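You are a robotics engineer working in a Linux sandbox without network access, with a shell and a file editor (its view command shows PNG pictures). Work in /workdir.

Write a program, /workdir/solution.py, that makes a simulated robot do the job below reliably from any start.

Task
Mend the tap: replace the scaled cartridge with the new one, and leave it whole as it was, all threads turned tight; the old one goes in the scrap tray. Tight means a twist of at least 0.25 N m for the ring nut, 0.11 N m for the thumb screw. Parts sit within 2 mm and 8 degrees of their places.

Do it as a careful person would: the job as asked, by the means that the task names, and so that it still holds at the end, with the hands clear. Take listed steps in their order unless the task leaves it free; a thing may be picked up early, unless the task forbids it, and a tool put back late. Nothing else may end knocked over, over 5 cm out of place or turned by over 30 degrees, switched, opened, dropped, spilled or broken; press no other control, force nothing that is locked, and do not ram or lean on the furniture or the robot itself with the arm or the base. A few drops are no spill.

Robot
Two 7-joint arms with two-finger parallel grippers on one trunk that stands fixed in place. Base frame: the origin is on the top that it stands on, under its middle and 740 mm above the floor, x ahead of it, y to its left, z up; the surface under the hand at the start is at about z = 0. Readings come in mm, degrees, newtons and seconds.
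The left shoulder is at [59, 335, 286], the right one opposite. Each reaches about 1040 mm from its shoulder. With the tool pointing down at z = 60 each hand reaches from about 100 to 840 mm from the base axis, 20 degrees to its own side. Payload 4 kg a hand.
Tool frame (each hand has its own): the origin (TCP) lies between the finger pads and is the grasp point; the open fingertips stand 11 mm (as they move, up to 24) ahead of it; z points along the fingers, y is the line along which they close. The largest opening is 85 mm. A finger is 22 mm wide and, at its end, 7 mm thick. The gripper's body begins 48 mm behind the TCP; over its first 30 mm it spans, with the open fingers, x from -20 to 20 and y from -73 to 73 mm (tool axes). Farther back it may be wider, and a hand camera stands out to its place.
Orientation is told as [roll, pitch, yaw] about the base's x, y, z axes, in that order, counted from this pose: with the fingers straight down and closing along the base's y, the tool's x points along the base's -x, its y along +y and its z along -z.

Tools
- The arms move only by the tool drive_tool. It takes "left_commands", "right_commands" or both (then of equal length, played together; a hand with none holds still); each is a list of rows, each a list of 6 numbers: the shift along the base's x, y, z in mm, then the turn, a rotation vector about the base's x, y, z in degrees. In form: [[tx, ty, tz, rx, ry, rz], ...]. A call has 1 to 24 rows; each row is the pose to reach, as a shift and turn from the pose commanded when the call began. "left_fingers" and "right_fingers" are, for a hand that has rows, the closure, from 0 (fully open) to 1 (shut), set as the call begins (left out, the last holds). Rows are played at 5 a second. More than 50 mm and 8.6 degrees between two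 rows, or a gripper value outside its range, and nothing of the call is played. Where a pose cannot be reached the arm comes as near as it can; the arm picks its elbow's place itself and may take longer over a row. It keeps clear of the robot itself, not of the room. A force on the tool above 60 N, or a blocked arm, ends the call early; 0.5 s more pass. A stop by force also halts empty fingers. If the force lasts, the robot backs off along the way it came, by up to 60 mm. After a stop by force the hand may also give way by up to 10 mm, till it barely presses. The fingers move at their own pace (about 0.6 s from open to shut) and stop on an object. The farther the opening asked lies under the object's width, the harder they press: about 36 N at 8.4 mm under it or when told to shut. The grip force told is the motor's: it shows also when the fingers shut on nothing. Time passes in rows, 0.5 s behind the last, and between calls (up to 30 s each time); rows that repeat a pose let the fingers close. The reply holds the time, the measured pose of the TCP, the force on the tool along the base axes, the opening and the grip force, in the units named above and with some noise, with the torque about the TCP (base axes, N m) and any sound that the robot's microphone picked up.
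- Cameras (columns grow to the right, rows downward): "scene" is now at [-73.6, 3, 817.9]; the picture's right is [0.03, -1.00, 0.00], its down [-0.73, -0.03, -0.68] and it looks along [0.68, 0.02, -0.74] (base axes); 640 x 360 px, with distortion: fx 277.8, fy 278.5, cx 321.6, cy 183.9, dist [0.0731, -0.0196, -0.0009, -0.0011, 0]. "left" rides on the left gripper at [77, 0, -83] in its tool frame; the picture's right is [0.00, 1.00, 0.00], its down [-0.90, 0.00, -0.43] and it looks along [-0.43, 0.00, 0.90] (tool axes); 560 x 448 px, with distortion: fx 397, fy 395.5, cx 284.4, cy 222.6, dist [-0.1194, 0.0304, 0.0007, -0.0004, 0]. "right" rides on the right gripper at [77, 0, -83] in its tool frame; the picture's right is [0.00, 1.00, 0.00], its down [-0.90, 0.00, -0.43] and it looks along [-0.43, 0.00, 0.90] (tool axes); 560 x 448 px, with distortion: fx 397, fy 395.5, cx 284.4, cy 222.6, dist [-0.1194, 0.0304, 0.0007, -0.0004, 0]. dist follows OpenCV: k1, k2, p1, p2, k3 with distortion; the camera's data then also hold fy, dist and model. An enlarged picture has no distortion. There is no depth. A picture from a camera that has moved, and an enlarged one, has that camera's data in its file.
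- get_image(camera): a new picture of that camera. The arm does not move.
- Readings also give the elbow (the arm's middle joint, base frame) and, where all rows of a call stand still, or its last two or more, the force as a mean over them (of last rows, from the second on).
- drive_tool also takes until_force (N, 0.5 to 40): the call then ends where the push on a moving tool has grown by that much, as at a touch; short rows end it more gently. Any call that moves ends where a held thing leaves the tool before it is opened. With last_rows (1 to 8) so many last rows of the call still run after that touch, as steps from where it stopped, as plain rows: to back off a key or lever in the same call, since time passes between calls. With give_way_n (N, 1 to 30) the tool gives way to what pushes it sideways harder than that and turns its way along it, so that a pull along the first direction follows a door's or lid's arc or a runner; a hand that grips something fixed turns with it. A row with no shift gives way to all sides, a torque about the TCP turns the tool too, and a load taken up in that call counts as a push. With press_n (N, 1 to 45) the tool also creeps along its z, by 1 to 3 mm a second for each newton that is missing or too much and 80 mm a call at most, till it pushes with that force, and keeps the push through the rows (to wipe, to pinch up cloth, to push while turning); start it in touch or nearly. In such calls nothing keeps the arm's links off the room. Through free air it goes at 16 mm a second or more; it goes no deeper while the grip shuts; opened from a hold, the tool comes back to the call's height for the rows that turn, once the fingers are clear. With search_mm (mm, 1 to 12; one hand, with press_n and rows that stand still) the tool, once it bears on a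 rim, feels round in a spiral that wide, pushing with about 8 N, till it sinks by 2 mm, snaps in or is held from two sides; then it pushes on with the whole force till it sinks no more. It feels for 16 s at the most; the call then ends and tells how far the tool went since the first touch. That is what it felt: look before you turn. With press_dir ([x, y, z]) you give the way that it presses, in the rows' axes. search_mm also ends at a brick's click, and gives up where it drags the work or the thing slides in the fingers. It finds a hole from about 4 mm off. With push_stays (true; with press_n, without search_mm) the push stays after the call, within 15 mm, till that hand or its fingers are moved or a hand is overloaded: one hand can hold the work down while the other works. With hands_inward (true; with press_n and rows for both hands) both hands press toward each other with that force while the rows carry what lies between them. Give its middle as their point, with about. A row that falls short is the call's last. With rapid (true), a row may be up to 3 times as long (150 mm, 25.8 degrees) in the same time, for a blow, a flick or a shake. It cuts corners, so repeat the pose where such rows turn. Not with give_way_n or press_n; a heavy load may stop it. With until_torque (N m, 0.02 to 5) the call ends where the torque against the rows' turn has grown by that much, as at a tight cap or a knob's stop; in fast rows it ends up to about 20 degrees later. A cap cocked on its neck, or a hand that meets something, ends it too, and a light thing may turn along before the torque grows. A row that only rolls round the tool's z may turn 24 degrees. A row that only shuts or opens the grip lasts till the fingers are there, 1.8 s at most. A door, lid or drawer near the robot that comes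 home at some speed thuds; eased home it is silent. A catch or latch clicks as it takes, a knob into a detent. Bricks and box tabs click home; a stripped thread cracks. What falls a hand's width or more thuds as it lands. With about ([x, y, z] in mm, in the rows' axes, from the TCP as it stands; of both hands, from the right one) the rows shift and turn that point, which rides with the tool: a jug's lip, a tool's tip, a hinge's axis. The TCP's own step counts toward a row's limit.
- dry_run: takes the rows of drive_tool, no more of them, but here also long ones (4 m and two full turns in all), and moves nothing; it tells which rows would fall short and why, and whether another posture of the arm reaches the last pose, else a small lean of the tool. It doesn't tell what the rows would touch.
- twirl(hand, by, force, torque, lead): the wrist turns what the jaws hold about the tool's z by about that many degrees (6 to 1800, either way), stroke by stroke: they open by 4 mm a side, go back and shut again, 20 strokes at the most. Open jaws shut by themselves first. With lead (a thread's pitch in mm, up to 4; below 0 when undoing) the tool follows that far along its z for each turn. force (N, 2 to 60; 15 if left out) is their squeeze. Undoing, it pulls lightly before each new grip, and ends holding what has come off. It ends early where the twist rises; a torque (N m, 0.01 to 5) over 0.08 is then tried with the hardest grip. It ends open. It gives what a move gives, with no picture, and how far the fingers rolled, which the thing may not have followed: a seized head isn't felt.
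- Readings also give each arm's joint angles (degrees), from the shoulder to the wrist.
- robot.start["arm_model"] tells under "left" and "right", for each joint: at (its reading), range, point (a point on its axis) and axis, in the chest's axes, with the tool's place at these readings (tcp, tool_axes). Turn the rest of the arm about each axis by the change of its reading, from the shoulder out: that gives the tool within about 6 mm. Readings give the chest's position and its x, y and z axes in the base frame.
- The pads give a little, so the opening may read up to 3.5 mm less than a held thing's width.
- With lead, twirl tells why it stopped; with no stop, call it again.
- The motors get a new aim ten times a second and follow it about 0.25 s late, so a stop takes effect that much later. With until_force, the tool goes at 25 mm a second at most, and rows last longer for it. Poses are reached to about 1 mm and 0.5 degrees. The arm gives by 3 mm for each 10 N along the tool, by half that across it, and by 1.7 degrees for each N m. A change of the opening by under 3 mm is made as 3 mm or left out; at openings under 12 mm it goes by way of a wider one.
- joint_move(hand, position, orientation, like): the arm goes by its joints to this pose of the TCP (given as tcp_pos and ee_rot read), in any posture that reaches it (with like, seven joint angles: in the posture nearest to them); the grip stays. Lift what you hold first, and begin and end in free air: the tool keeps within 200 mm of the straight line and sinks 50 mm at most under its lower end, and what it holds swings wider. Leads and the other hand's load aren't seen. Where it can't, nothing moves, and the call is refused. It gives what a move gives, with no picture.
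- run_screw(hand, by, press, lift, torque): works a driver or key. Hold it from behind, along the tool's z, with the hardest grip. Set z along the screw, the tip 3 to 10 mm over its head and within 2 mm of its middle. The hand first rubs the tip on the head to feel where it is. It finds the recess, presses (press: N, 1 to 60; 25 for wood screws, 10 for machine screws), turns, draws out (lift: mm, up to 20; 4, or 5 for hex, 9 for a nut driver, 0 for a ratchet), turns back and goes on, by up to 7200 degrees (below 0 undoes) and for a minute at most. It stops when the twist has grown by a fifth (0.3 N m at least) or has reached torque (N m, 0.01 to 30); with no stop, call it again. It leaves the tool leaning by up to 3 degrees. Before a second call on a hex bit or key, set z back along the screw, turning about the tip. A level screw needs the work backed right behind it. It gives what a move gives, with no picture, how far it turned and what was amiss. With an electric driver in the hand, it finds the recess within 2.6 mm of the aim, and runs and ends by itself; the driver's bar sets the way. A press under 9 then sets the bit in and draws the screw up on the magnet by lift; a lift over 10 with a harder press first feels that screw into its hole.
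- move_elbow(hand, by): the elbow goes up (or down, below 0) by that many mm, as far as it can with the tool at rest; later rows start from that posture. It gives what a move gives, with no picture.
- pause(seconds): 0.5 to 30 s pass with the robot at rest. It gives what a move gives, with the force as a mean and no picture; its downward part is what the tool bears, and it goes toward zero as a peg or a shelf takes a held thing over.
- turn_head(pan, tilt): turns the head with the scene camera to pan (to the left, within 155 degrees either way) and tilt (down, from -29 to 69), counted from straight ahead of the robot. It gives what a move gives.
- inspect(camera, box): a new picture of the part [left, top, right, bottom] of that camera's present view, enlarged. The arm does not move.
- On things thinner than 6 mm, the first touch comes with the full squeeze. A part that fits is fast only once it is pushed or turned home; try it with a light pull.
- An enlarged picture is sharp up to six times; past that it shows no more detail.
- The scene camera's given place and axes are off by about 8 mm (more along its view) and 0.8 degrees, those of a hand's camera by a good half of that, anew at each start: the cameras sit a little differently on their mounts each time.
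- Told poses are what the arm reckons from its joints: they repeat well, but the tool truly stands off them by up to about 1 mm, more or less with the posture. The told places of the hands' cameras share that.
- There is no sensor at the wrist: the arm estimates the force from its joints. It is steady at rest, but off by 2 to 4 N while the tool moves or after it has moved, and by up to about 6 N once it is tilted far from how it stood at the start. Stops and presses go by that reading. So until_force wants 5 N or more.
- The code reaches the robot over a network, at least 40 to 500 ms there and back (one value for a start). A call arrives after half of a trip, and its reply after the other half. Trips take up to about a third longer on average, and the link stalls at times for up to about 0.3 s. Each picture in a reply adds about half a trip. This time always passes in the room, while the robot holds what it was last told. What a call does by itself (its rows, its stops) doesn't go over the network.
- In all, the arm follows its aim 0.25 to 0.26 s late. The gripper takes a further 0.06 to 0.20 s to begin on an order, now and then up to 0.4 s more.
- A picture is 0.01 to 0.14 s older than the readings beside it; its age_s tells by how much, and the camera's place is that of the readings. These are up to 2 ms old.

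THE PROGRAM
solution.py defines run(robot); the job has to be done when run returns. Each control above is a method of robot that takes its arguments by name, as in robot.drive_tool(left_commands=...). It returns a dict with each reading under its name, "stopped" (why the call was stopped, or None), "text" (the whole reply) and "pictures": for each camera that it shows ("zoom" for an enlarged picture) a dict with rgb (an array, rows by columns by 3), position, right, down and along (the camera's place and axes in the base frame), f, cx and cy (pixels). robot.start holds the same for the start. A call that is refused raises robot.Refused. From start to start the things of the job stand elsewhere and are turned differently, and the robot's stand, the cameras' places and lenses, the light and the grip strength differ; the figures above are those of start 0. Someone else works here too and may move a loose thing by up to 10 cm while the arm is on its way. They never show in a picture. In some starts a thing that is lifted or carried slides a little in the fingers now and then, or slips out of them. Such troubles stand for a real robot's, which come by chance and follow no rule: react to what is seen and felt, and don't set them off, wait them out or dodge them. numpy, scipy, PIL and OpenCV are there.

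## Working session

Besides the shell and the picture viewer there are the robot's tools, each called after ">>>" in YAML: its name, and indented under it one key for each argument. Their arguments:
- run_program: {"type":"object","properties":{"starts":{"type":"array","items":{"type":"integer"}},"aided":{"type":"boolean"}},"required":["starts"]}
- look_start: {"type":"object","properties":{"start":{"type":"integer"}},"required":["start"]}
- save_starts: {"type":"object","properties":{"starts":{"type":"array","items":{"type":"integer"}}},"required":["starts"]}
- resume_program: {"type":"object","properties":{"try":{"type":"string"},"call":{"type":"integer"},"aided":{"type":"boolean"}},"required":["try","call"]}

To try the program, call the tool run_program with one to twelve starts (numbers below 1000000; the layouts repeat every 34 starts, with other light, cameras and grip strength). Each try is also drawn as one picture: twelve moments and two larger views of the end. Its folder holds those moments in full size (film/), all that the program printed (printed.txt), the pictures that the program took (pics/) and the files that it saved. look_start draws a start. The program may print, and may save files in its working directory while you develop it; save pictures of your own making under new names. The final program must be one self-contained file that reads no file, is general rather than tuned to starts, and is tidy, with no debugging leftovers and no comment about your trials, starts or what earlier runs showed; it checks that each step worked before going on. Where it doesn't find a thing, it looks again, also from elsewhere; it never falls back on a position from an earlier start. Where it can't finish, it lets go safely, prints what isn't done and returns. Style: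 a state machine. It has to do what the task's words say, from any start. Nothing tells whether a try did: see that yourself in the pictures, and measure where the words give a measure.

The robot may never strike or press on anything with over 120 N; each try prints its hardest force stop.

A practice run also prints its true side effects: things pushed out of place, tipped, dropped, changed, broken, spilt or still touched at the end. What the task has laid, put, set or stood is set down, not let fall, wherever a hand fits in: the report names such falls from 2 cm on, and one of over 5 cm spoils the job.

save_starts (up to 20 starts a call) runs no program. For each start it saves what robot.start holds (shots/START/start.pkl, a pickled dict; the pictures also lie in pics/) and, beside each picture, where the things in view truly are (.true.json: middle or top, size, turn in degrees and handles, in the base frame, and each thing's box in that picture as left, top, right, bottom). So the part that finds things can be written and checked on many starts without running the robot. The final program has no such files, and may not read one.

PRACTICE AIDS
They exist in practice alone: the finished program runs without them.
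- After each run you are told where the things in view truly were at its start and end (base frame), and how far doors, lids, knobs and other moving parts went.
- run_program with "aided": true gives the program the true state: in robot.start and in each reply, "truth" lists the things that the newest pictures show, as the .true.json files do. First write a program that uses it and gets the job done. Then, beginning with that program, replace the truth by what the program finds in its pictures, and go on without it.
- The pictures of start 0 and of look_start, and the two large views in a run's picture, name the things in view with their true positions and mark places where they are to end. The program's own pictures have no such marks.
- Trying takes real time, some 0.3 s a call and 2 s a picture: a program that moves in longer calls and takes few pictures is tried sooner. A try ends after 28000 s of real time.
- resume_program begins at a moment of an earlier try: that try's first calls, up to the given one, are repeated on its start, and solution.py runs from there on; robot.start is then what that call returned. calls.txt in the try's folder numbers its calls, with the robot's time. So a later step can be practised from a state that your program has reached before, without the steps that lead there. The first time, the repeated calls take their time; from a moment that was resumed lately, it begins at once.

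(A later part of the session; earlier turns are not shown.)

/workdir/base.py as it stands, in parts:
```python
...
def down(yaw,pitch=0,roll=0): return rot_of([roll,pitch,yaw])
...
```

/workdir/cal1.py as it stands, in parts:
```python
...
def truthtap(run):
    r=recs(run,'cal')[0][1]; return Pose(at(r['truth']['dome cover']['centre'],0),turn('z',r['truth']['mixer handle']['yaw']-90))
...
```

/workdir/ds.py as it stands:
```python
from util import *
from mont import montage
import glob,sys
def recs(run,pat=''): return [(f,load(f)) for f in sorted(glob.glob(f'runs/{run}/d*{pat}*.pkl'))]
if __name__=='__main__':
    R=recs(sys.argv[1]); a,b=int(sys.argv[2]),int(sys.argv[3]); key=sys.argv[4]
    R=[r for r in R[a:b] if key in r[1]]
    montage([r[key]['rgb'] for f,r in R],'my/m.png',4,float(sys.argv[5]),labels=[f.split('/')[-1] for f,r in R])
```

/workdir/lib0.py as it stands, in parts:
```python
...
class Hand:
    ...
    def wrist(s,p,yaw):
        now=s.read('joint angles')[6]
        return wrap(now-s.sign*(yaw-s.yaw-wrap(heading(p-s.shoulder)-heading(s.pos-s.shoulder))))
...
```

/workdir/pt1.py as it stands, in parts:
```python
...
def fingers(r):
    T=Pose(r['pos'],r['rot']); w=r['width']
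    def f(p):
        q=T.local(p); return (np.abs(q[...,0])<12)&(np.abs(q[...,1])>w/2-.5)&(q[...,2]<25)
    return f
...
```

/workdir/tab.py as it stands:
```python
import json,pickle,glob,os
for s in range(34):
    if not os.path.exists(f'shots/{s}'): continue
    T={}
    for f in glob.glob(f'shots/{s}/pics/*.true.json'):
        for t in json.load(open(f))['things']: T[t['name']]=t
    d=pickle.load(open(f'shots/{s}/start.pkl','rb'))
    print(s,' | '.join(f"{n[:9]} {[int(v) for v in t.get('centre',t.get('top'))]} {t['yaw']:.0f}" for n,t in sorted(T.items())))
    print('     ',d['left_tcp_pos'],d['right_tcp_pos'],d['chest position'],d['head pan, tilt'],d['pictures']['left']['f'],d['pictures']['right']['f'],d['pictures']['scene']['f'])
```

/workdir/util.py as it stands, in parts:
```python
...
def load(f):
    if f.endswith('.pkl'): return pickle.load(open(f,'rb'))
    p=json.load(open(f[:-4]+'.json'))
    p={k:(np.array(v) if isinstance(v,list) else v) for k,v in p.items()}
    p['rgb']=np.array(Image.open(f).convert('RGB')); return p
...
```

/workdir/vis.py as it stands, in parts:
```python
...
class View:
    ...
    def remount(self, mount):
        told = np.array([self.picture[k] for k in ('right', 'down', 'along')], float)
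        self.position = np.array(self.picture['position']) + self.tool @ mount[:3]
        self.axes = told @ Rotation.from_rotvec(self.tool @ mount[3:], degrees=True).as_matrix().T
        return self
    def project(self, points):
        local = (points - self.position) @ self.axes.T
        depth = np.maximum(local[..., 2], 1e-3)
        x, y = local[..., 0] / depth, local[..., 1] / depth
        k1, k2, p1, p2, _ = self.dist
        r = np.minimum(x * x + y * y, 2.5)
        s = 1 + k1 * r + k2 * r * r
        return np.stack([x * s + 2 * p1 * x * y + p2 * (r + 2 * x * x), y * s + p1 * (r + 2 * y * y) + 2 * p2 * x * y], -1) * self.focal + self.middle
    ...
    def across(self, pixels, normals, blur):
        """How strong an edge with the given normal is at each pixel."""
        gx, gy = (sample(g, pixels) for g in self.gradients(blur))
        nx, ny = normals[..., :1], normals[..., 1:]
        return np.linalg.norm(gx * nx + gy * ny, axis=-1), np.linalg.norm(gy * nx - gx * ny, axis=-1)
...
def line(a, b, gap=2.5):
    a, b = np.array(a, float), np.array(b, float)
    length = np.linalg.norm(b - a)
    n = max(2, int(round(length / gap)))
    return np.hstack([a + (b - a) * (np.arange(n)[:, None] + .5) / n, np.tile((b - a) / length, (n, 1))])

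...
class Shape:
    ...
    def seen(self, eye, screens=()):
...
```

View /workdir/my/m.png

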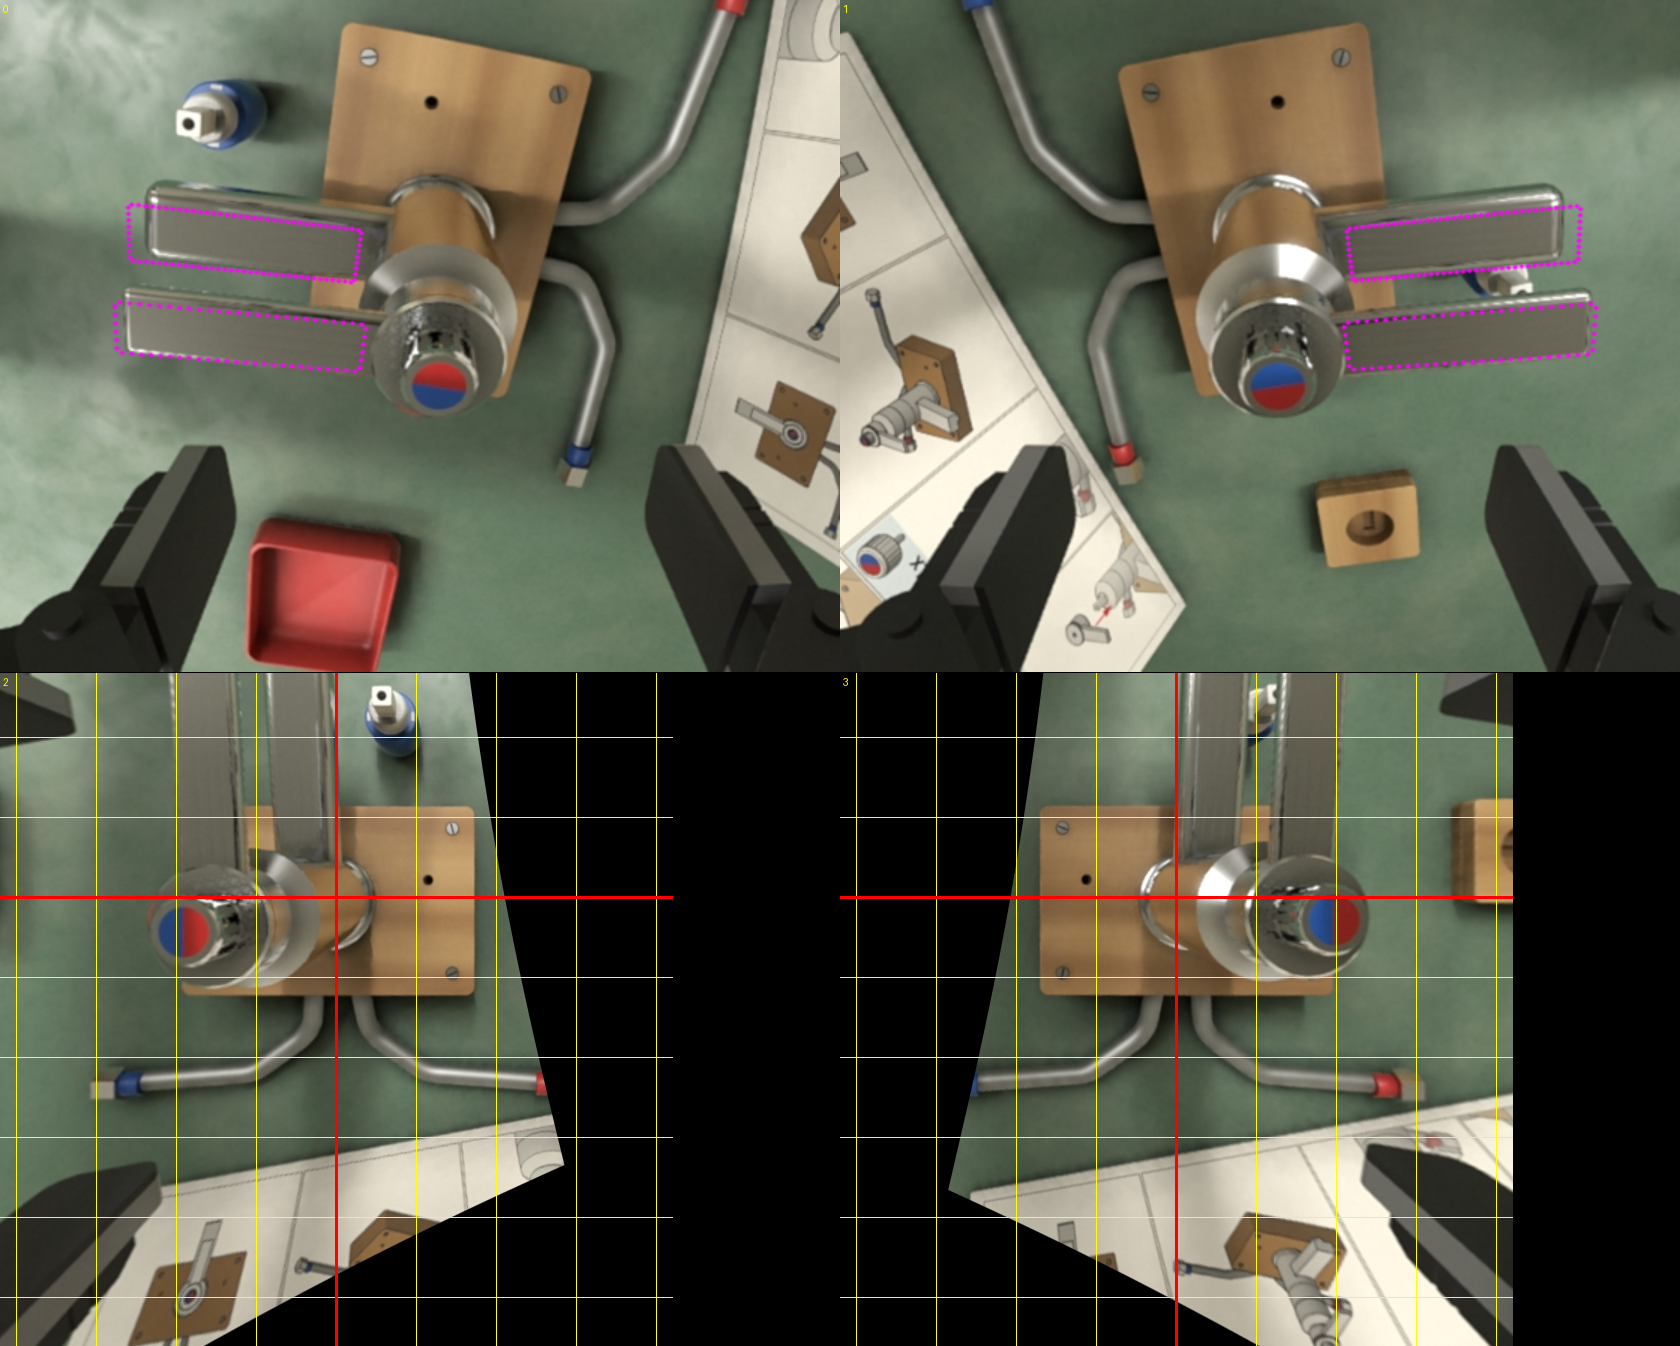

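```bash
cd /workdir; cat > g2.py <<'E'
from cal1 import *
import itertools
MO=pickle.load(open('my/mounts.pkl','rb'))
VV=[(View(r['full'],r['rot'],MO[run]),truthtap(run)) for run in MO for f,r in recs(run,'cal')]
def sc(E):
    t=0
    for v,tap in VV:
        P=tap(E[:,:3]); u=v.project(P); a=v.project(tap(E[:,:3]+E[:,3:]))-u; n=a[:,::-1]*[1,-1]; n/=np.linalg.norm(n,axis=1,keepdims=True)
        s,k=v.across(u[None],n,1.); t+=np.mean(np.clip(s-k,0,None)/(s+k+30))
    return t/len(VV)
from scipy.optimize import differential_evolution as de
for x0,b in ((40,[(105,122),(8,15),(55,95),(70,105)]),(25,[(80,90),(6,10),(158,170),(168,178)])):
    r=de(lambda g:-sc(np.vstack([line((x0,y,g[2]),(g[0],y,g[3]),4) for y in(-g[1],g[1])]+[line((g[0],-g[1],g[3]),(g[0],g[1],g[3]),1)])),b,maxiter=25,popsize=12,seed=1,polish=False); print(np.round(r.x,1),r.fun)
E
time python3 g2.py; python3 tab.py | grep -v "^  " | grep -o "new cartr [^|]*" | tr '\n' ' '
```

```text
[111.4  12.2  86.   93.6] -0.2644823234856407
[ 84.4   8.4 166.1 173.2] -0.3277328287637486
new cartr [532, -74, 36] 127  new cartr [422, 106, 36] -97  new cartr [230, 345, 36] -113  new cartr [556, -42, 36] -119  new cartr [454, 76, 36] 93  new cartr [448, 109, 33] 81  new cartr [422, 114, 36] 79  new cartr [216, 239, 36] 178  new cartr [492, -90, 36] -67  new cartr [458, 87, 36] -100  new cartr [470, -125, 36] -36  new cartr [654, -54, 36] 31  new cartr [225, -174, 36] -175  new cartr [640, -96, 36] 33  new cartr [417, -83, 36] 120  new cartr [432, -105, 36] 4  new cartr [401, -128, 36] -120  new cartr [449, -90, 36] -147  new cartr [451, -117, 36] -164  new cartr [472, 55, 36] -29  new cartr [442, 457, 36] -17  new cartr [274, 129, 36] 67  new cartr [447, 83, 36] 157  new cartr [422, 108, 36] 132  new cartr [338, -148, 36]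 -144  new cartr [526, -65, 36] 138  new cartr [274, -213, 36] 90  new cartr [242, 250, 36] -176  new cartr [490, 2, 36] 13  new cartr [395, -118, 36] -2  new cartr [467, 318, 36] -10  new cartr [466, 65, 36] 111  new cartr [395, -142, 36] -18  new cartr [206, -81, 36] -75  
real	0m4.184s
user	0m4.164s
sys	0m0.192s
```

```bash
cd /workdir; mkdir -p src; cat > src/a_geometry.py <<'E'
"""Mend the mixer tap: take it apart, scrap the scaled cartridge, fit the new one and put it together.

One arm does the work. The scene camera finds the tap, the hand's camera is calibrated on it, and
every part is measured by fitting a model of its edges to the pictures. Units: mm, degrees, newtons.
"""
from collections import Counter
from dataclasses import dataclass

import cv2
import numpy as np
from scipy.optimize import least_squares
from scipy.spatial.transform import Rotation

UP = np.array([0., 0., 1.])
DOWN = np.diag([-1., 1., -1.])


class Stuck(Exception):
    """The job cannot go on."""


class Dropped(Exception):
    """The part has left the fingers."""


# ---------------------------------------------------------------- geometry

def turn(axes, angles):
    return Rotation.from_euler(axes, angles, degrees=True).as_matrix()


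def wrap(angle, period=360.):
    return (angle + period / 2) % period - period / 2


def heading(vector):
    return np.degrees(np.arctan2(vector[1], vector[0]))


def unit(angle):
    return np.array([np.cos(np.radians(angle)), np.sin(np.radians(angle)), 0.])


def at(point, z):
    return np.array([point[0], point[1], z], float)


def apart(a, b):
    """Level distance between points."""
    return np.linalg.norm((np.asarray(a) - b)[..., :2], axis=-1)


def level_grid(centre, half, step):
    span = np.arange(-half, half + step / 2, step)
    return centre + np.stack(np.meshgrid(span, span, [0.], indexing='ij'), -1)[:, :, 0]


class Pose:
    """A frame; calling it takes points from the frame into its parent."""

    def __init__(self, origin, axes=np.eye(3)):
        self.origin, self.axes = np.array(origin, float), axes

    def __call__(self, points):
        return np.asarray(points, float) @ self.axes.T + self.origin

    def __matmul__(self, other):
        return Pose(self(other.origin), self.axes @ other.axes)

    def local(self, points):
        return (points - self.origin) @ self.axes

    def inverse(self):
        return Pose(self.local(np.zeros(3)), self.axes.T)

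    def shifted(self, shift):
        return Pose(self.origin + shift, self.axes)

    def spun(self, angle):
        return Pose(self.origin, self.axes @ turn('z', angle))

    def nudged(self, step, frame=np.eye(3), about=np.zeros(3)):
        """Shifted by step[:3] and turned by step[3:] in the frame's axes, about a point of its own."""
        spin = Rotation.from_rotvec(frame @ step[3:], degrees=True).as_matrix()
        pivot = self(about)
        return Pose(pivot + spin @ (self.origin - pivot) + frame @ step[:3], spin @ self.axes)

    @property
    def z(self):
        return self.origin[2]

    @property
    def yaw(self):
        return heading(self.axes[:, 0])

    @property
    def tilt(self):
        return np.degrees(np.arccos(np.clip(self.axes[2, 2], -1, 1)))


def tool(position, yaw, lean=0.):
    """A tool pose with a level closing line; a lean above 0 lifts the camera's side."""
    return Pose(position, turn('yz', [lean, yaw]) @ DOWN)


def attitude(pose):
    """The yaw and lean of a tool pose."""
    yaw = heading(pose.axes[:, 1]) - 90
    return yaw, np.degrees(np.arctan2(-pose.axes[:, 2] @ unit(yaw), -pose.axes[2, 2]))


E
cat > src/b_vision.py <<'E'
# ---------------------------------------------------------------- pictures

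def sample(image, pixels):
    flat = pixels.reshape(-1, pixels.shape[-2], 2).astype(np.float32)
    return cv2.remap(image, flat, None, cv2.INTER_LINEAR).reshape(*pixels.shape[:-1], -1)


def chroma(rgb):
    """Log ratios of red to green and of green to blue."""
    level = np.log(rgb.astype(np.float32) + 8)
    return level[..., 0] - level[..., 1], level[..., 1] - level[..., 2]


def is_blue(rgb):
    red, yellow = chroma(rgb)
    return (red < -.2) & (yellow < -.12)


def is_red(rgb):
    red, yellow = chroma(rgb)
    return (red > .5) & (yellow < .35)


def is_gold(rgb):
    red, yellow = chroma(rgb)
    return (red > -.1) & (yellow > .5)


def is_brown(rgb):
    red, yellow = chroma(rgb)
    return (red > -.02) & (red < .5) & (yellow > .12)


def is_plain(rgb):
    red, yellow = chroma(rgb)
    return (np.abs(red) < .25) & (np.abs(yellow - .08) < .25)


def blobs(mask, least):
    """The mask's connected patches of at least so many cells, largest first."""
    count, labels, stats, _ = cv2.connectedComponentsWithStats(mask.astype(np.uint8))
    order = 1 + np.argsort(-stats[1:count, cv2.CC_STAT_AREA])
    return [labels == k for k in order if stats[k, cv2.CC_STAT_AREA] >= least]


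class View:
    """A picture with its camera; mount corrects a hand camera's place in the tool's axes."""

    def __init__(self, picture, tool_axes=np.eye(3), mount=np.zeros(6)):
        self.picture, self.tool_axes = picture, tool_axes
        self.rgb = np.ascontiguousarray(picture['rgb'])
        self.size = np.array(self.rgb.shape[1::-1])
        self.focal = np.array([picture['f'], picture.get('fy', picture['f'])])
        self.middle = np.array([picture['cx'], picture['cy']])
        self.dist = np.array(picture.get('dist', np.zeros(5)), float)
        self.slopes = {}
        self.remount(mount)

    def remount(self, mount):
        told = np.array([self.picture[name] for name in ('right', 'down', 'along')], float)
        self.position = np.array(self.picture['position']) + self.tool_axes @ mount[:3]
        self.axes = told @ Rotation.from_rotvec(self.tool_axes @ mount[3:], degrees=True).as_matrix().T

    def project(self, points):
        local = (points - self.position) @ self.axes.T
        depth = np.maximum(local[..., 2], 1.)
        x, y = local[..., 0] / depth, local[..., 1] / depth
        k1, k2, p1, p2, _ = self.dist
        r = np.minimum(x * x + y * y, 2.5)
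        bend = 1 + k1 * r + k2 * r * r
        bent = [x * bend + 2 * p1 * x * y + p2 * (r + 2 * x * x), y * bend + p1 * (r + 2 * y * y) + 2 * p2 * x * y]
        return np.stack(bent, -1) * self.focal + self.middle

    def inside(self, pixels):
        return np.all((pixels > 3) & (pixels < self.size - 4), -1)

    def scale(self, point):
        """Pixels for each mm at a point."""
        return self.focal[0] / max(30., (point - self.position) @ self.axes[2])

    def colours(self, points):
        return sample(self.rgb, self.project(points))

    def box(self, centre, half):
        """The part of the picture that shows so many mm round a point."""
        reach = np.minimum(half * self.scale(centre) * self.size / self.size[1], self.size / 2)
        middle = np.clip(self.project(centre), reach, self.size - reach)
        return [int(round(v)) for v in (*(middle - reach), *(middle + reach))]

    def contrast(self, pixels, normals, blur):
        """The change of colour at the pixels, along the normals and across them."""
        blur = max(.75, round(blur * 4) / 4)
        if blur not in self.slopes:
            smooth = cv2.GaussianBlur(np.sqrt(self.rgb.astype(np.float32) * 255), (0, 0), blur)
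            self.slopes[blur] = [cv2.Sobel(smooth, -1, *way, scale=blur / 3.2) for way in ((1, 0), (0, 1))]
        gx, gy = (sample(slope, pixels) for slope in self.slopes[blur])
        nx, ny = normals[..., :1], normals[..., 1:]
        return np.linalg.norm(gx * nx + gy * ny, axis=-1), np.linalg.norm(gy * nx - gx * ny, axis=-1)

    def hidden(self, points, screens):
        """Which points lie behind one of the screens (functions that tell if points are in a solid)."""
        way = self.position - points
        way = way / np.linalg.norm(way, axis=-1, keepdims=True)
        rays = points[..., None, :] + way[..., None, :] * np.geomspace(1, 260, 56)[:, None]
        return np.any([screen(rays).any(-1) for screen in screens], 0) | ~self.inside(self.project(points))


# ---------------------------------------------------------------- edge models

def circle(radius, z, x=0., y=0., gap=2.):
    """Edge points with their tangents."""
    angle = np.linspace(0, 2 * np.pi, max(12, int(2 * np.pi * radius / gap)), endpoint=False)
    cos, sin, zero = np.cos(angle), np.sin(angle), np.zeros_like(angle)
    return np.stack([x + radius * cos, y + radius * sin, z + zero, -sin, cos, zero], 1)


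def line(a, b, gap=2.5):
    a, way = np.array(a, float), np.subtract(b, a)
    count = max(2, int(round(np.linalg.norm(way) / gap)))
    points = a + way * (np.arange(count)[:, None] + .5) / count
    return np.hstack([points, np.tile(way / np.linalg.norm(way), (count, 1))])


def rectangle(x, y, z, gap, corner=0.):
    return np.vstack([line((corner - x, side * y, z), (x - corner, side * y, z), gap) for side in (-1, 1)] +
                     [line((side * x, corner - y, z), (side * x, y - corner, z), gap) for side in (-1, 1)])


def bar(x0, z0, x1, z1, y, gap=3.):
    """The top of a bar that reaches out along x."""
    return np.vstack([line((x0, side * y, z0), (x1, side * y, z1), gap) for side in (-1, 1)] +
                     [line((x1, -y, z1), (x1, y, z1), gap)])


class Shape:
    """Edges of a thing, with the cones (z0, z1, r0, r1) and boxes (x0, x1, y0, y1, z0, z1) that fill it.

    flanks are cylinders (z0, z1, r) whose outline counts as an edge too.
    """

    def __init__(self, edges, cones=(), boxes=(), flanks=()):
        self.edges, self.cones, self.boxes, self.flanks = np.vstack(edges), cones, boxes, flanks

    def fills(self, points):
        radius, z = np.hypot(points[..., 0], points[..., 1]), points[..., 2]
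        full = np.zeros(z.shape, bool)
        for z0, z1, r0, r1 in self.cones:
            full |= (z > z0 + .3) & (z < z1 - .3) & (radius < r0 + (r1 - r0) * (z - z0) / (z1 - z0) - .6)
        for box in self.boxes:
            full |= np.all((points > np.add(box[::2], .3)) & (points < np.subtract(box[1::2], .3)), -1)
        return full

    def screen(self, pose):
        return lambda points: self.fills(pose.local(points))

    def trace(self, view, pose, screens):
        """The edge points in sight, their pixels and the edges' normals there."""
        eye, edges = pose.local(view.position), [self.edges]
        for z0, z1, radius in self.flanks:
            if apart(eye, 0) > 1.5 * radius:
                side = np.degrees(np.arccos(radius / apart(eye, 0)))
                rims = [radius * unit(heading(eye) + sign * side) for sign in (-1, 1)]
                edges += [line(at(rim, z0), at(rim, z1)) for rim in rims]
        edges = np.vstack(edges)
        edges = edges[~view.hidden(pose(edges[:, :3]), [self.screen(pose), *screens])]
        pixels = view.project(pose(edges[:, :3]))
        along = view.project(pose(edges[:, :3] + edges[:, 3:])) - pixels
        return edges[:, :3], pixels, along[:, ::-1] * [1, -1] / (np.linalg.norm(along, axis=1, keepdims=True) + 1e-9)


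def search(view, shape, poses, half, step, screens=()):
    """The pose, shifted level within half, that puts the shape's edges best on the picture's; and its merit."""
    shifts = level_grid(np.zeros(3), half, step).reshape(-1, 1, 3)
    best, merit = poses[0], -1.
    for pose in poses:
        points, _, normals = shape.trace(view, pose, screens)
        if len(points) > len(shape.edges) / 5:
            blur = .4 * step * view.scale(pose.origin)
            along, across = view.contrast(view.project(pose(points) + shifts), normals, blur)
            merits = np.mean((along - across) / (along + across + 10), 1)
            if merits.max() > merit:
                best, merit = pose.shifted(shifts[merits.argmax(), 0]), merits.max()
    return best, merit


def pair_up(view, shape, pose, reach, screens=()):
    """For each edge point in sight: the picture's edge within reach of it, and how clear that is."""
    points, pixels, normals = shape.trace(view, pose, screens)
    if not len(points):
        return points, pixels, normals, np.zeros(0)
    scale = view.scale(pose(points.mean(0)))
    span = np.linspace(-1, 1, 25)
    offsets = span * max(2., reach * scale)
    along, across = view.contrast(pixels[:, None] + normals[:, None] * offsets[:, None], normals[:, None], .2 * scale)
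    clear = np.clip(along - 1.5 * across, 0, None) ** 2
    clear = clear / (clear + 12 ** 2)
    clear[:, 1:-1] *= (along[:, 1:-1] >= along[:, :-2]) & (along[:, 1:-1] > along[:, 2:])
    rows = np.arange(len(points))
    peak = 1 + np.argmax((clear * (1 - span ** 2 / 2))[:, 1:-1], 1)
    before, top, after = (along[rows, peak + k] for k in (-1, 0, 1))
    between = np.clip((before - after) / (2 * (before - 2 * top + after) - 1e-6), -.5, .5)
    shift = offsets[peak] + between * (offsets[1] - offsets[0])
    return points, pixels + normals * shift[:, None], normals, clear[rows, peak]


def misses(view, pose, pairs, soft):
    """Residuals of the paired edges; those far over soft (mm) count for little."""
    points, pixels, normals, clear = pairs
    if not len(points):
        return clear
    miss = np.sum((view.project(pose(points)) - pixels) * normals, 1) / view.scale(pose(points.mean(0)))
    return np.sign(miss) * np.sqrt(clear * np.log1p((miss / soft) ** 2))


def refine(view, shape, start, slack, screens=(), frame=np.eye(3), about=np.zeros(3)):
    """The pose fitted to the picture, and the share of its edges that are seen.

    slack tells how far it is likely to lie off the start: three shifts and three turns in the frame's axes.
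    """
    spread = np.diag(slack)[:, np.nonzero(slack)[0]]
    change, pose = np.zeros(spread.shape[1]), start
    for reach in (2.5, 1.5, 1., .6):
        pairs = pair_up(view, shape, pose, reach, screens)
        change = least_squares(
            lambda x: np.r_[misses(view, start.nudged(spread @ x, frame, about), pairs, reach / 3), x],
            change, max_nfev=12).x
        pose = start.nudged(spread @ change, frame, about)
    clear = pair_up(view, shape, pose, .6, screens)[3]
    return pose, clear.sum() / max(len(clear), len(shape.edges) / 3)


def adjust(sights, shape, pose):
    """The hand camera's mount and the shape's level pose that agree with all (view, pose in it) sights."""
    def placed(x):
        return pose.nudged(np.array([x[6], x[7], 0, 0, 0, x[8]]))

    def residuals(x, pairs, soft):
        for view, _ in sights:
            view.remount(x[:6])
        fits = [misses(view, placed(x), pair, soft) for (view, _), pair in zip(sights, pairs)]
        return np.hstack([*fits, x[:6] / [2, 2, 2, .2, .2, .2]])

    pairs = [pair_up(view, shape, seen, .8) for view, seen in sights]
    change = np.zeros(9)
    for soft in (5., 1., .4):
        change = least_squares(residuals, change, args=(pairs, soft), max_nfev=20).x
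    return change[:6], placed(change)


E
cat > src/c_things.py <<'E'
# ---------------------------------------------------------------- the things

SCREW_TOP, BLOCK_TOP, BORE_MOUTH, TRAY_FLOOR, TRAY_RIM = 181., 36., 130., 4., 30.

# The tap's frame lies on the bench under its axis, with x along the spout.
BODY = dict(cones=[(BLOCK_TOP, 146, 27, 27), (146, 165, 9, 9)], boxes=[(0, 114, -14, 14, 68, 95)])
MARKS = [rectangle(55, 85, BLOCK_TOP, 5, 8), circle(7.9, SCREW_TOP, gap=1.2),
         *[circle(3.3, 37.3, x, y, 1.5) for x in (-42, 42) for y in (-72, 72)],
         *[circle(2.7, BLOCK_TOP, 12, y, 1.2) for y in (-58, 58)]]
TAP_MARKS = Shape(MARKS, BODY['cones'] + [(146, 167, 20, 20), (167, SCREW_TOP, 10, 10)],
                  BODY['boxes'] + [(0, 87, -11, 11, 155, 176)])
TAP = Shape([*MARKS, bar(30, 85, 111.5, 93.6, 12.2), bar(22, 166, 84.4, 173.2, 8.4)], TAP_MARKS.cones,
            [(0, 112, -13, 13, 68, 84), (0, 85, -9, 9, 155, 165)])
OPEN_TAP = Shape(MARKS, BODY['cones'], BODY['boxes'] + [(-55, 55, -85, 85, 0, BLOCK_TOP)])
TRAY = Shape([rectangle(65, 50, TRAY_RIM, 4, 14), rectangle(62, 47, TRAY_RIM, 4, 14)])
STEM = Shape([rectangle(5, 5, 71, .8, .5), circle(2.6, 71, gap=.8)])
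CARTRIDGE = Shape([circle(15, 3), circle(15, 38.7), circle(10.5, 52.7), rectangle(5, 5, 71, 1, .5), circle(2.6, 71, gap=1)],
                  [(3, 38.7, 15, 15), (38.7, 52.7, 10.5, 10.5)], [(-5, 5, -5, 5, 52, 71)],
                  [(3, 38, 15), (39, 52, 10.5)])


@dataclass(frozen=True)
class Part:
    """A part of the tap; its frame lies at the middle of its foot."""
    name: str
    shape: Shape
    colour: object  # tells the part's pixels
    width: float  # where it is gripped
    band: tuple  # heights between which the fingers bear
    height: float
    seat: float  # height of its foot on the tap
    period: float = 0.  # turn after which it looks the same; 0 for a round one

    @property
    def hold(self):
        return UP * np.mean(self.band)


HANDLE = Part('handle', Shape(
    [circle(19, 0), circle(18.6, 18), circle(7.9, 32, gap=1.5), bar(20, 16.7, 84, 24.2, 7.6)],
    [(0, 18, 19, 19), (18, 32, 10, 10)], flanks=[(0, 17, 19), (19, 31, 10)]), is_plain, 38, (3, 18), 32, 149, 360)
DOME = Part('dome cover', Shape(
    [circle(25.5, 0), circle(25.5, 22), circle(14, 30, gap=1.5), circle(11.2, 30, gap=1.5)],
    [(0, 22, 25.5, 25.5), (22, 30, 25.5, 14)], flanks=[(0, 22, 25.5)]), is_plain, 51, (4, 22), 30, 116)
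NUT = Part('ring nut', Shape(
    [circle(22, 0), circle(21.4, 19), circle(11.6, 19, gap=1.2)],
    [(0, 19, 22, 22)], flanks=[(0, 18, 22)]), is_gold, 44, (3.5, 19), 19, 119)
OLD = Part('scaled cartridge', CARTRIDGE, is_brown, 21, (41, 52.7), 71, 93, 180)
NEW = Part('new cartridge', CARTRIDGE, is_blue, 21, (41, 52.7), 71, 93, 180)


@dataclass(frozen=True)
class Thread:
    """Something that the fingers screw down."""
    name: str
    width: float
    grip_height: float  # of the TCP
    top: float  # when it is home
    feeler: float  # opening with which the fingertips meet its top
    turns: float
    tight: float  # N m


SCREW_THREAD = Thread('thumb screw', 20, 193.5, SCREW_TOP, 6, 4, .15)
NUT_THREAD = Thread('ring nut', 44, 143.5, 138, 28, 3, .35)


E
cat > src/d_arm.py <<'E'
# ---------------------------------------------------------------- the arm

UPPER_ARM, FOREARM, WRIST = 420., 314., 310.
CAMERA = np.array([77., 0., -83.])


def fingertip(opening):
    """How far the fingertips stand ahead of the TCP."""
    return np.interp(opening, [0, 25, 40, 55, 70, 85], [24.3, 24, 22.8, 20.1, 16.3, 11])


def hand_points(opening, width):
    """Points on the hand's outside, in the tool's frame, as it closes from an opening to a width."""
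    inner, tip = opening / 2, fingertip(width)
    slices = [(tip, 11, inner, inner + 7), (tip - 18, 11, inner, inner + 9), (tip - 38, 14, inner, inner + 22),
              (-34, 19, inner, min(73, inner + 40)), (-50, 20, 0, 72), (-78, 20, 0, 73)]
    points = [(x, side * y, z) for z, depth, near, far in slices
              for x in (-depth, 0, depth) for y in np.linspace(near, far, 3) for side in (-1, 1)]
    points += [at(46 * unit(angle), z) for z in (-85, -125, -170, -220, -270, -320) for angle in range(0, 360, 30)]
    points += [(x, y, z) for x in (55, 80, 105) for y in (-45, 0, 45) for z in (-68, -110)]
    return np.array(points, float)


class Arm:
    """One arm with its fingers and camera; keeps track of the pose that was last commanded."""

    def __init__(self, robot, side):
        self.robot, self.side, self.reply = robot, side, robot.start
        self.sign = 1 if side == 'left' else -1
        joints = robot.start['arm_model'][side]['point']
        self.shoulder = at(joints[0], joints[1][2]) + robot.start['chest position']
        self.aim = self.pose
        self.mount = np.zeros(6)

    def read(self, name):
        return np.array(self.reply[f'{self.side}_{name}'], float)

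    @property
    def pose(self):
        return Pose(self.read('tcp_pos'), turn('xyz', self.read('ee_rot')) @ DOWN)

    @property
    def opening(self):
        return float(self.read('grip_width'))

    def grips(self, width):
        return abs(self.opening - width) < 3 and self.read('grasp_force') > 5

    def extension(self, pose):
        """The way from the shoulder to the wrist."""
        return pose(-WRIST * UP) - self.shoulder

    def easy_yaw(self, point):
        """The tool's yaw at a point that leaves the last joint in the middle of its range."""
        return heading(point - self.shoulder) - 180

    def twist(self, pose):
        return wrap(attitude(pose)[0] - heading(self.extension(pose)) + 180)

    def effort(self, pose):
        """Small for an easy pose; over 20 for one that is at the arm's limits or beyond."""
        way = self.extension(pose)
        length = np.linalg.norm(way)
        corner = np.arccos(np.clip((FOREARM ** 2 + length ** 2 - UPPER_ARM ** 2) / (2 * FOREARM * length), -1, 1))
        slope = np.arcsin(way[2] / length) - corner
        forearm = np.cos(slope) * unit(heading(way)) + np.sin(slope) * UP
        bend = np.degrees(np.arccos(np.clip(forearm @ pose.axes[:, 2], -1, 1)))
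        twist = abs(self.twist(pose))
        beyond = np.clip([length - 715, 265 - length, 200 - apart(way, 0), bend - 108, twist - 155], 0, None)
        return 4 * beyond.sum() + (twist / 80) ** 2 + abs(attitude(pose)[1]) / 10

    def drawn_in(self, pose):
        """The pose, shifted level toward the shoulder as far as the arm's length demands."""
        way = self.extension(pose)
        return pose.shifted(-unit(heading(way)) * max(0, apart(way, 0) - np.sqrt(718 ** 2 - way[2] ** 2)))

    def call(self, name, **arguments):
        self.reply = getattr(self.robot, name)(hand=self.side, **arguments)
        self.aim = self.pose
        return self.reply

    def drive(self, poses, opening=None, **options):
        """Play the poses as rows; tells why the call was stopped, if it was."""
        turns = [Rotation.from_matrix(pose.axes @ self.aim.axes.T).as_rotvec(degrees=True) for pose in poses]
        options[f'{self.side}_commands'] = [[*map(float, pose.origin - self.aim.origin), *map(float, spin)]
                                            for pose, spin in zip(poses, turns)]
        if opening is not None:
            options[f'{self.side}_fingers'] = float(np.clip(1 - opening / 85, 0, 1))
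        self.reply = self.robot.drive_tool(**options)
        stop = self.reply['stopped'] or ('out of reach' if 'out of reach' in self.reply['text'] else '')
        force = self.read('wrist_force')
        loaded = np.linalg.norm(force) > 6
        if stop or 'press_n' in options:
            self.aim = self.pose.shifted(-.3 * force[2] * UP * loaded)
        elif loaded:
            self.aim = poses[-1]
        else:
            # The commanded pose is never told, so unloaded readings keep the reckoning from drifting.
            lag = Rotation.from_matrix(self.pose.axes @ poses[-1].axes.T).as_rotvec(degrees=True)
            self.aim = poses[-1].nudged(.3 * np.r_[self.pose.origin - poses[-1].origin, lag])
        if 'left the tool' in stop:
            raise Dropped
        return stop

    def move(self, goal, step=40., opening=None, **options):
        """Go straight to the goal, turning the way that keeps the last joint in range."""
        start = self.aim
        (yaw, lean), (last_yaw, last_lean) = attitude(start), attitude(goal)
        swing = wrap(last_yaw - yaw)
        if abs(swing) > 25:
            joint = -self.sign * self.read('joint angles')[6]
            twist = joint + wrap(self.twist(start) - joint)
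            swing = self.twist(goal) - twist + wrap(heading(self.extension(goal)) - heading(self.extension(start)))
        way = goal.origin - start.origin
        count = int(max(np.linalg.norm(way) / step, np.hypot(swing, last_lean - lean) / 7.5)) + 1
        poses = [tool(start.origin + way * share, yaw + swing * share, lean + (last_lean - lean) * share)
                 for share in np.minimum(np.arange(1, count + 2) / count, 1)]
        wide = abs(swing) > 100
        for rows in np.array_split(poses, -(-len(poses) // (11 if wide else 24))):
            stop = self.drive(rows, opening, **options)
            opening = None
            if stop:
                return stop
            if wide:
                self.raise_elbow()
        return ''

    def go(self, goal, step=40., opening=None):
        """A move through free air."""
        stop = self.move(goal, step, opening)
        if stop and np.linalg.norm(self.pose.origin - goal.origin) > 4:
            raise Stuck(f'the arm did not get through ({stop})')

    def raise_elbow(self):
        """Turning the tool swings the elbow aside; bring it back over the line from shoulder to wrist."""
        for _ in range(4):
            aside = (self.read('elbow') - self.shoulder) @ unit(heading(self.extension(self.pose)) + 90)
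            if abs(aside) < 45:
                return
            try:
                self.call('move_elbow', by=200)
            except self.robot.Refused:
                return

    def grip(self, opening):
        self.drive([self.aim] * 4, opening)

    def roll(self, position, swing, opening):
        """Set the fingers, then turn the upright tool about its own axis."""
        yaw, count = attitude(self.aim)[0], int(abs(swing) / 23.5) + 1
        shares = [0] * 4 + list(np.arange(1, count + 1) / count)
        return self.drive([tool(position, yaw + swing * share) for share in shares], opening)

    def lower(self, goal, over, step=2., force=6.):
        """Go down till something is touched, at most a little past the goal; tells how high over it that was."""
        height = np.inf
        for _ in range(4):
            stop = self.move(goal.shifted(-over * UP), step, until_force=force)
            height, before = self.pose.z - goal.z, height
            if not stop or height < 2 or before - height < 1.5:
                break
        return height

    def press(self, force, rows=6, **options):
        """Push straight down."""
        return self.drive([self.aim] * rows, press_n=force, press_dir=[0, 0, -1], **options)

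    def look(self):
        return View(self.robot.get_image(camera=self.side)['pictures'][self.side], self.pose.axes, self.mount)

    def zoom(self, view, centre, half):
        reply = self.robot.inspect(camera=self.side, box=view.box(centre, half))
        return View(reply['pictures']['zoom'], self.pose.axes, self.mount)

    def screen(self):
        """Tells which points lie in the fingers."""
        pose, inner, tip = self.pose, self.opening / 2, fingertip(self.opening)

        def fills(points):
            x, y, z = np.moveaxis(pose.local(points), -1, 0)
            back = np.clip(tip - 25 - z, 0, None)
            return (z < tip + 1) & (np.abs(x) < 12.5 + back / 4) & (np.abs(y) > inner - .3) & (np.abs(y) < inner + 13 + 2 * back)
        return fills


E
```

```text
(no output)
```

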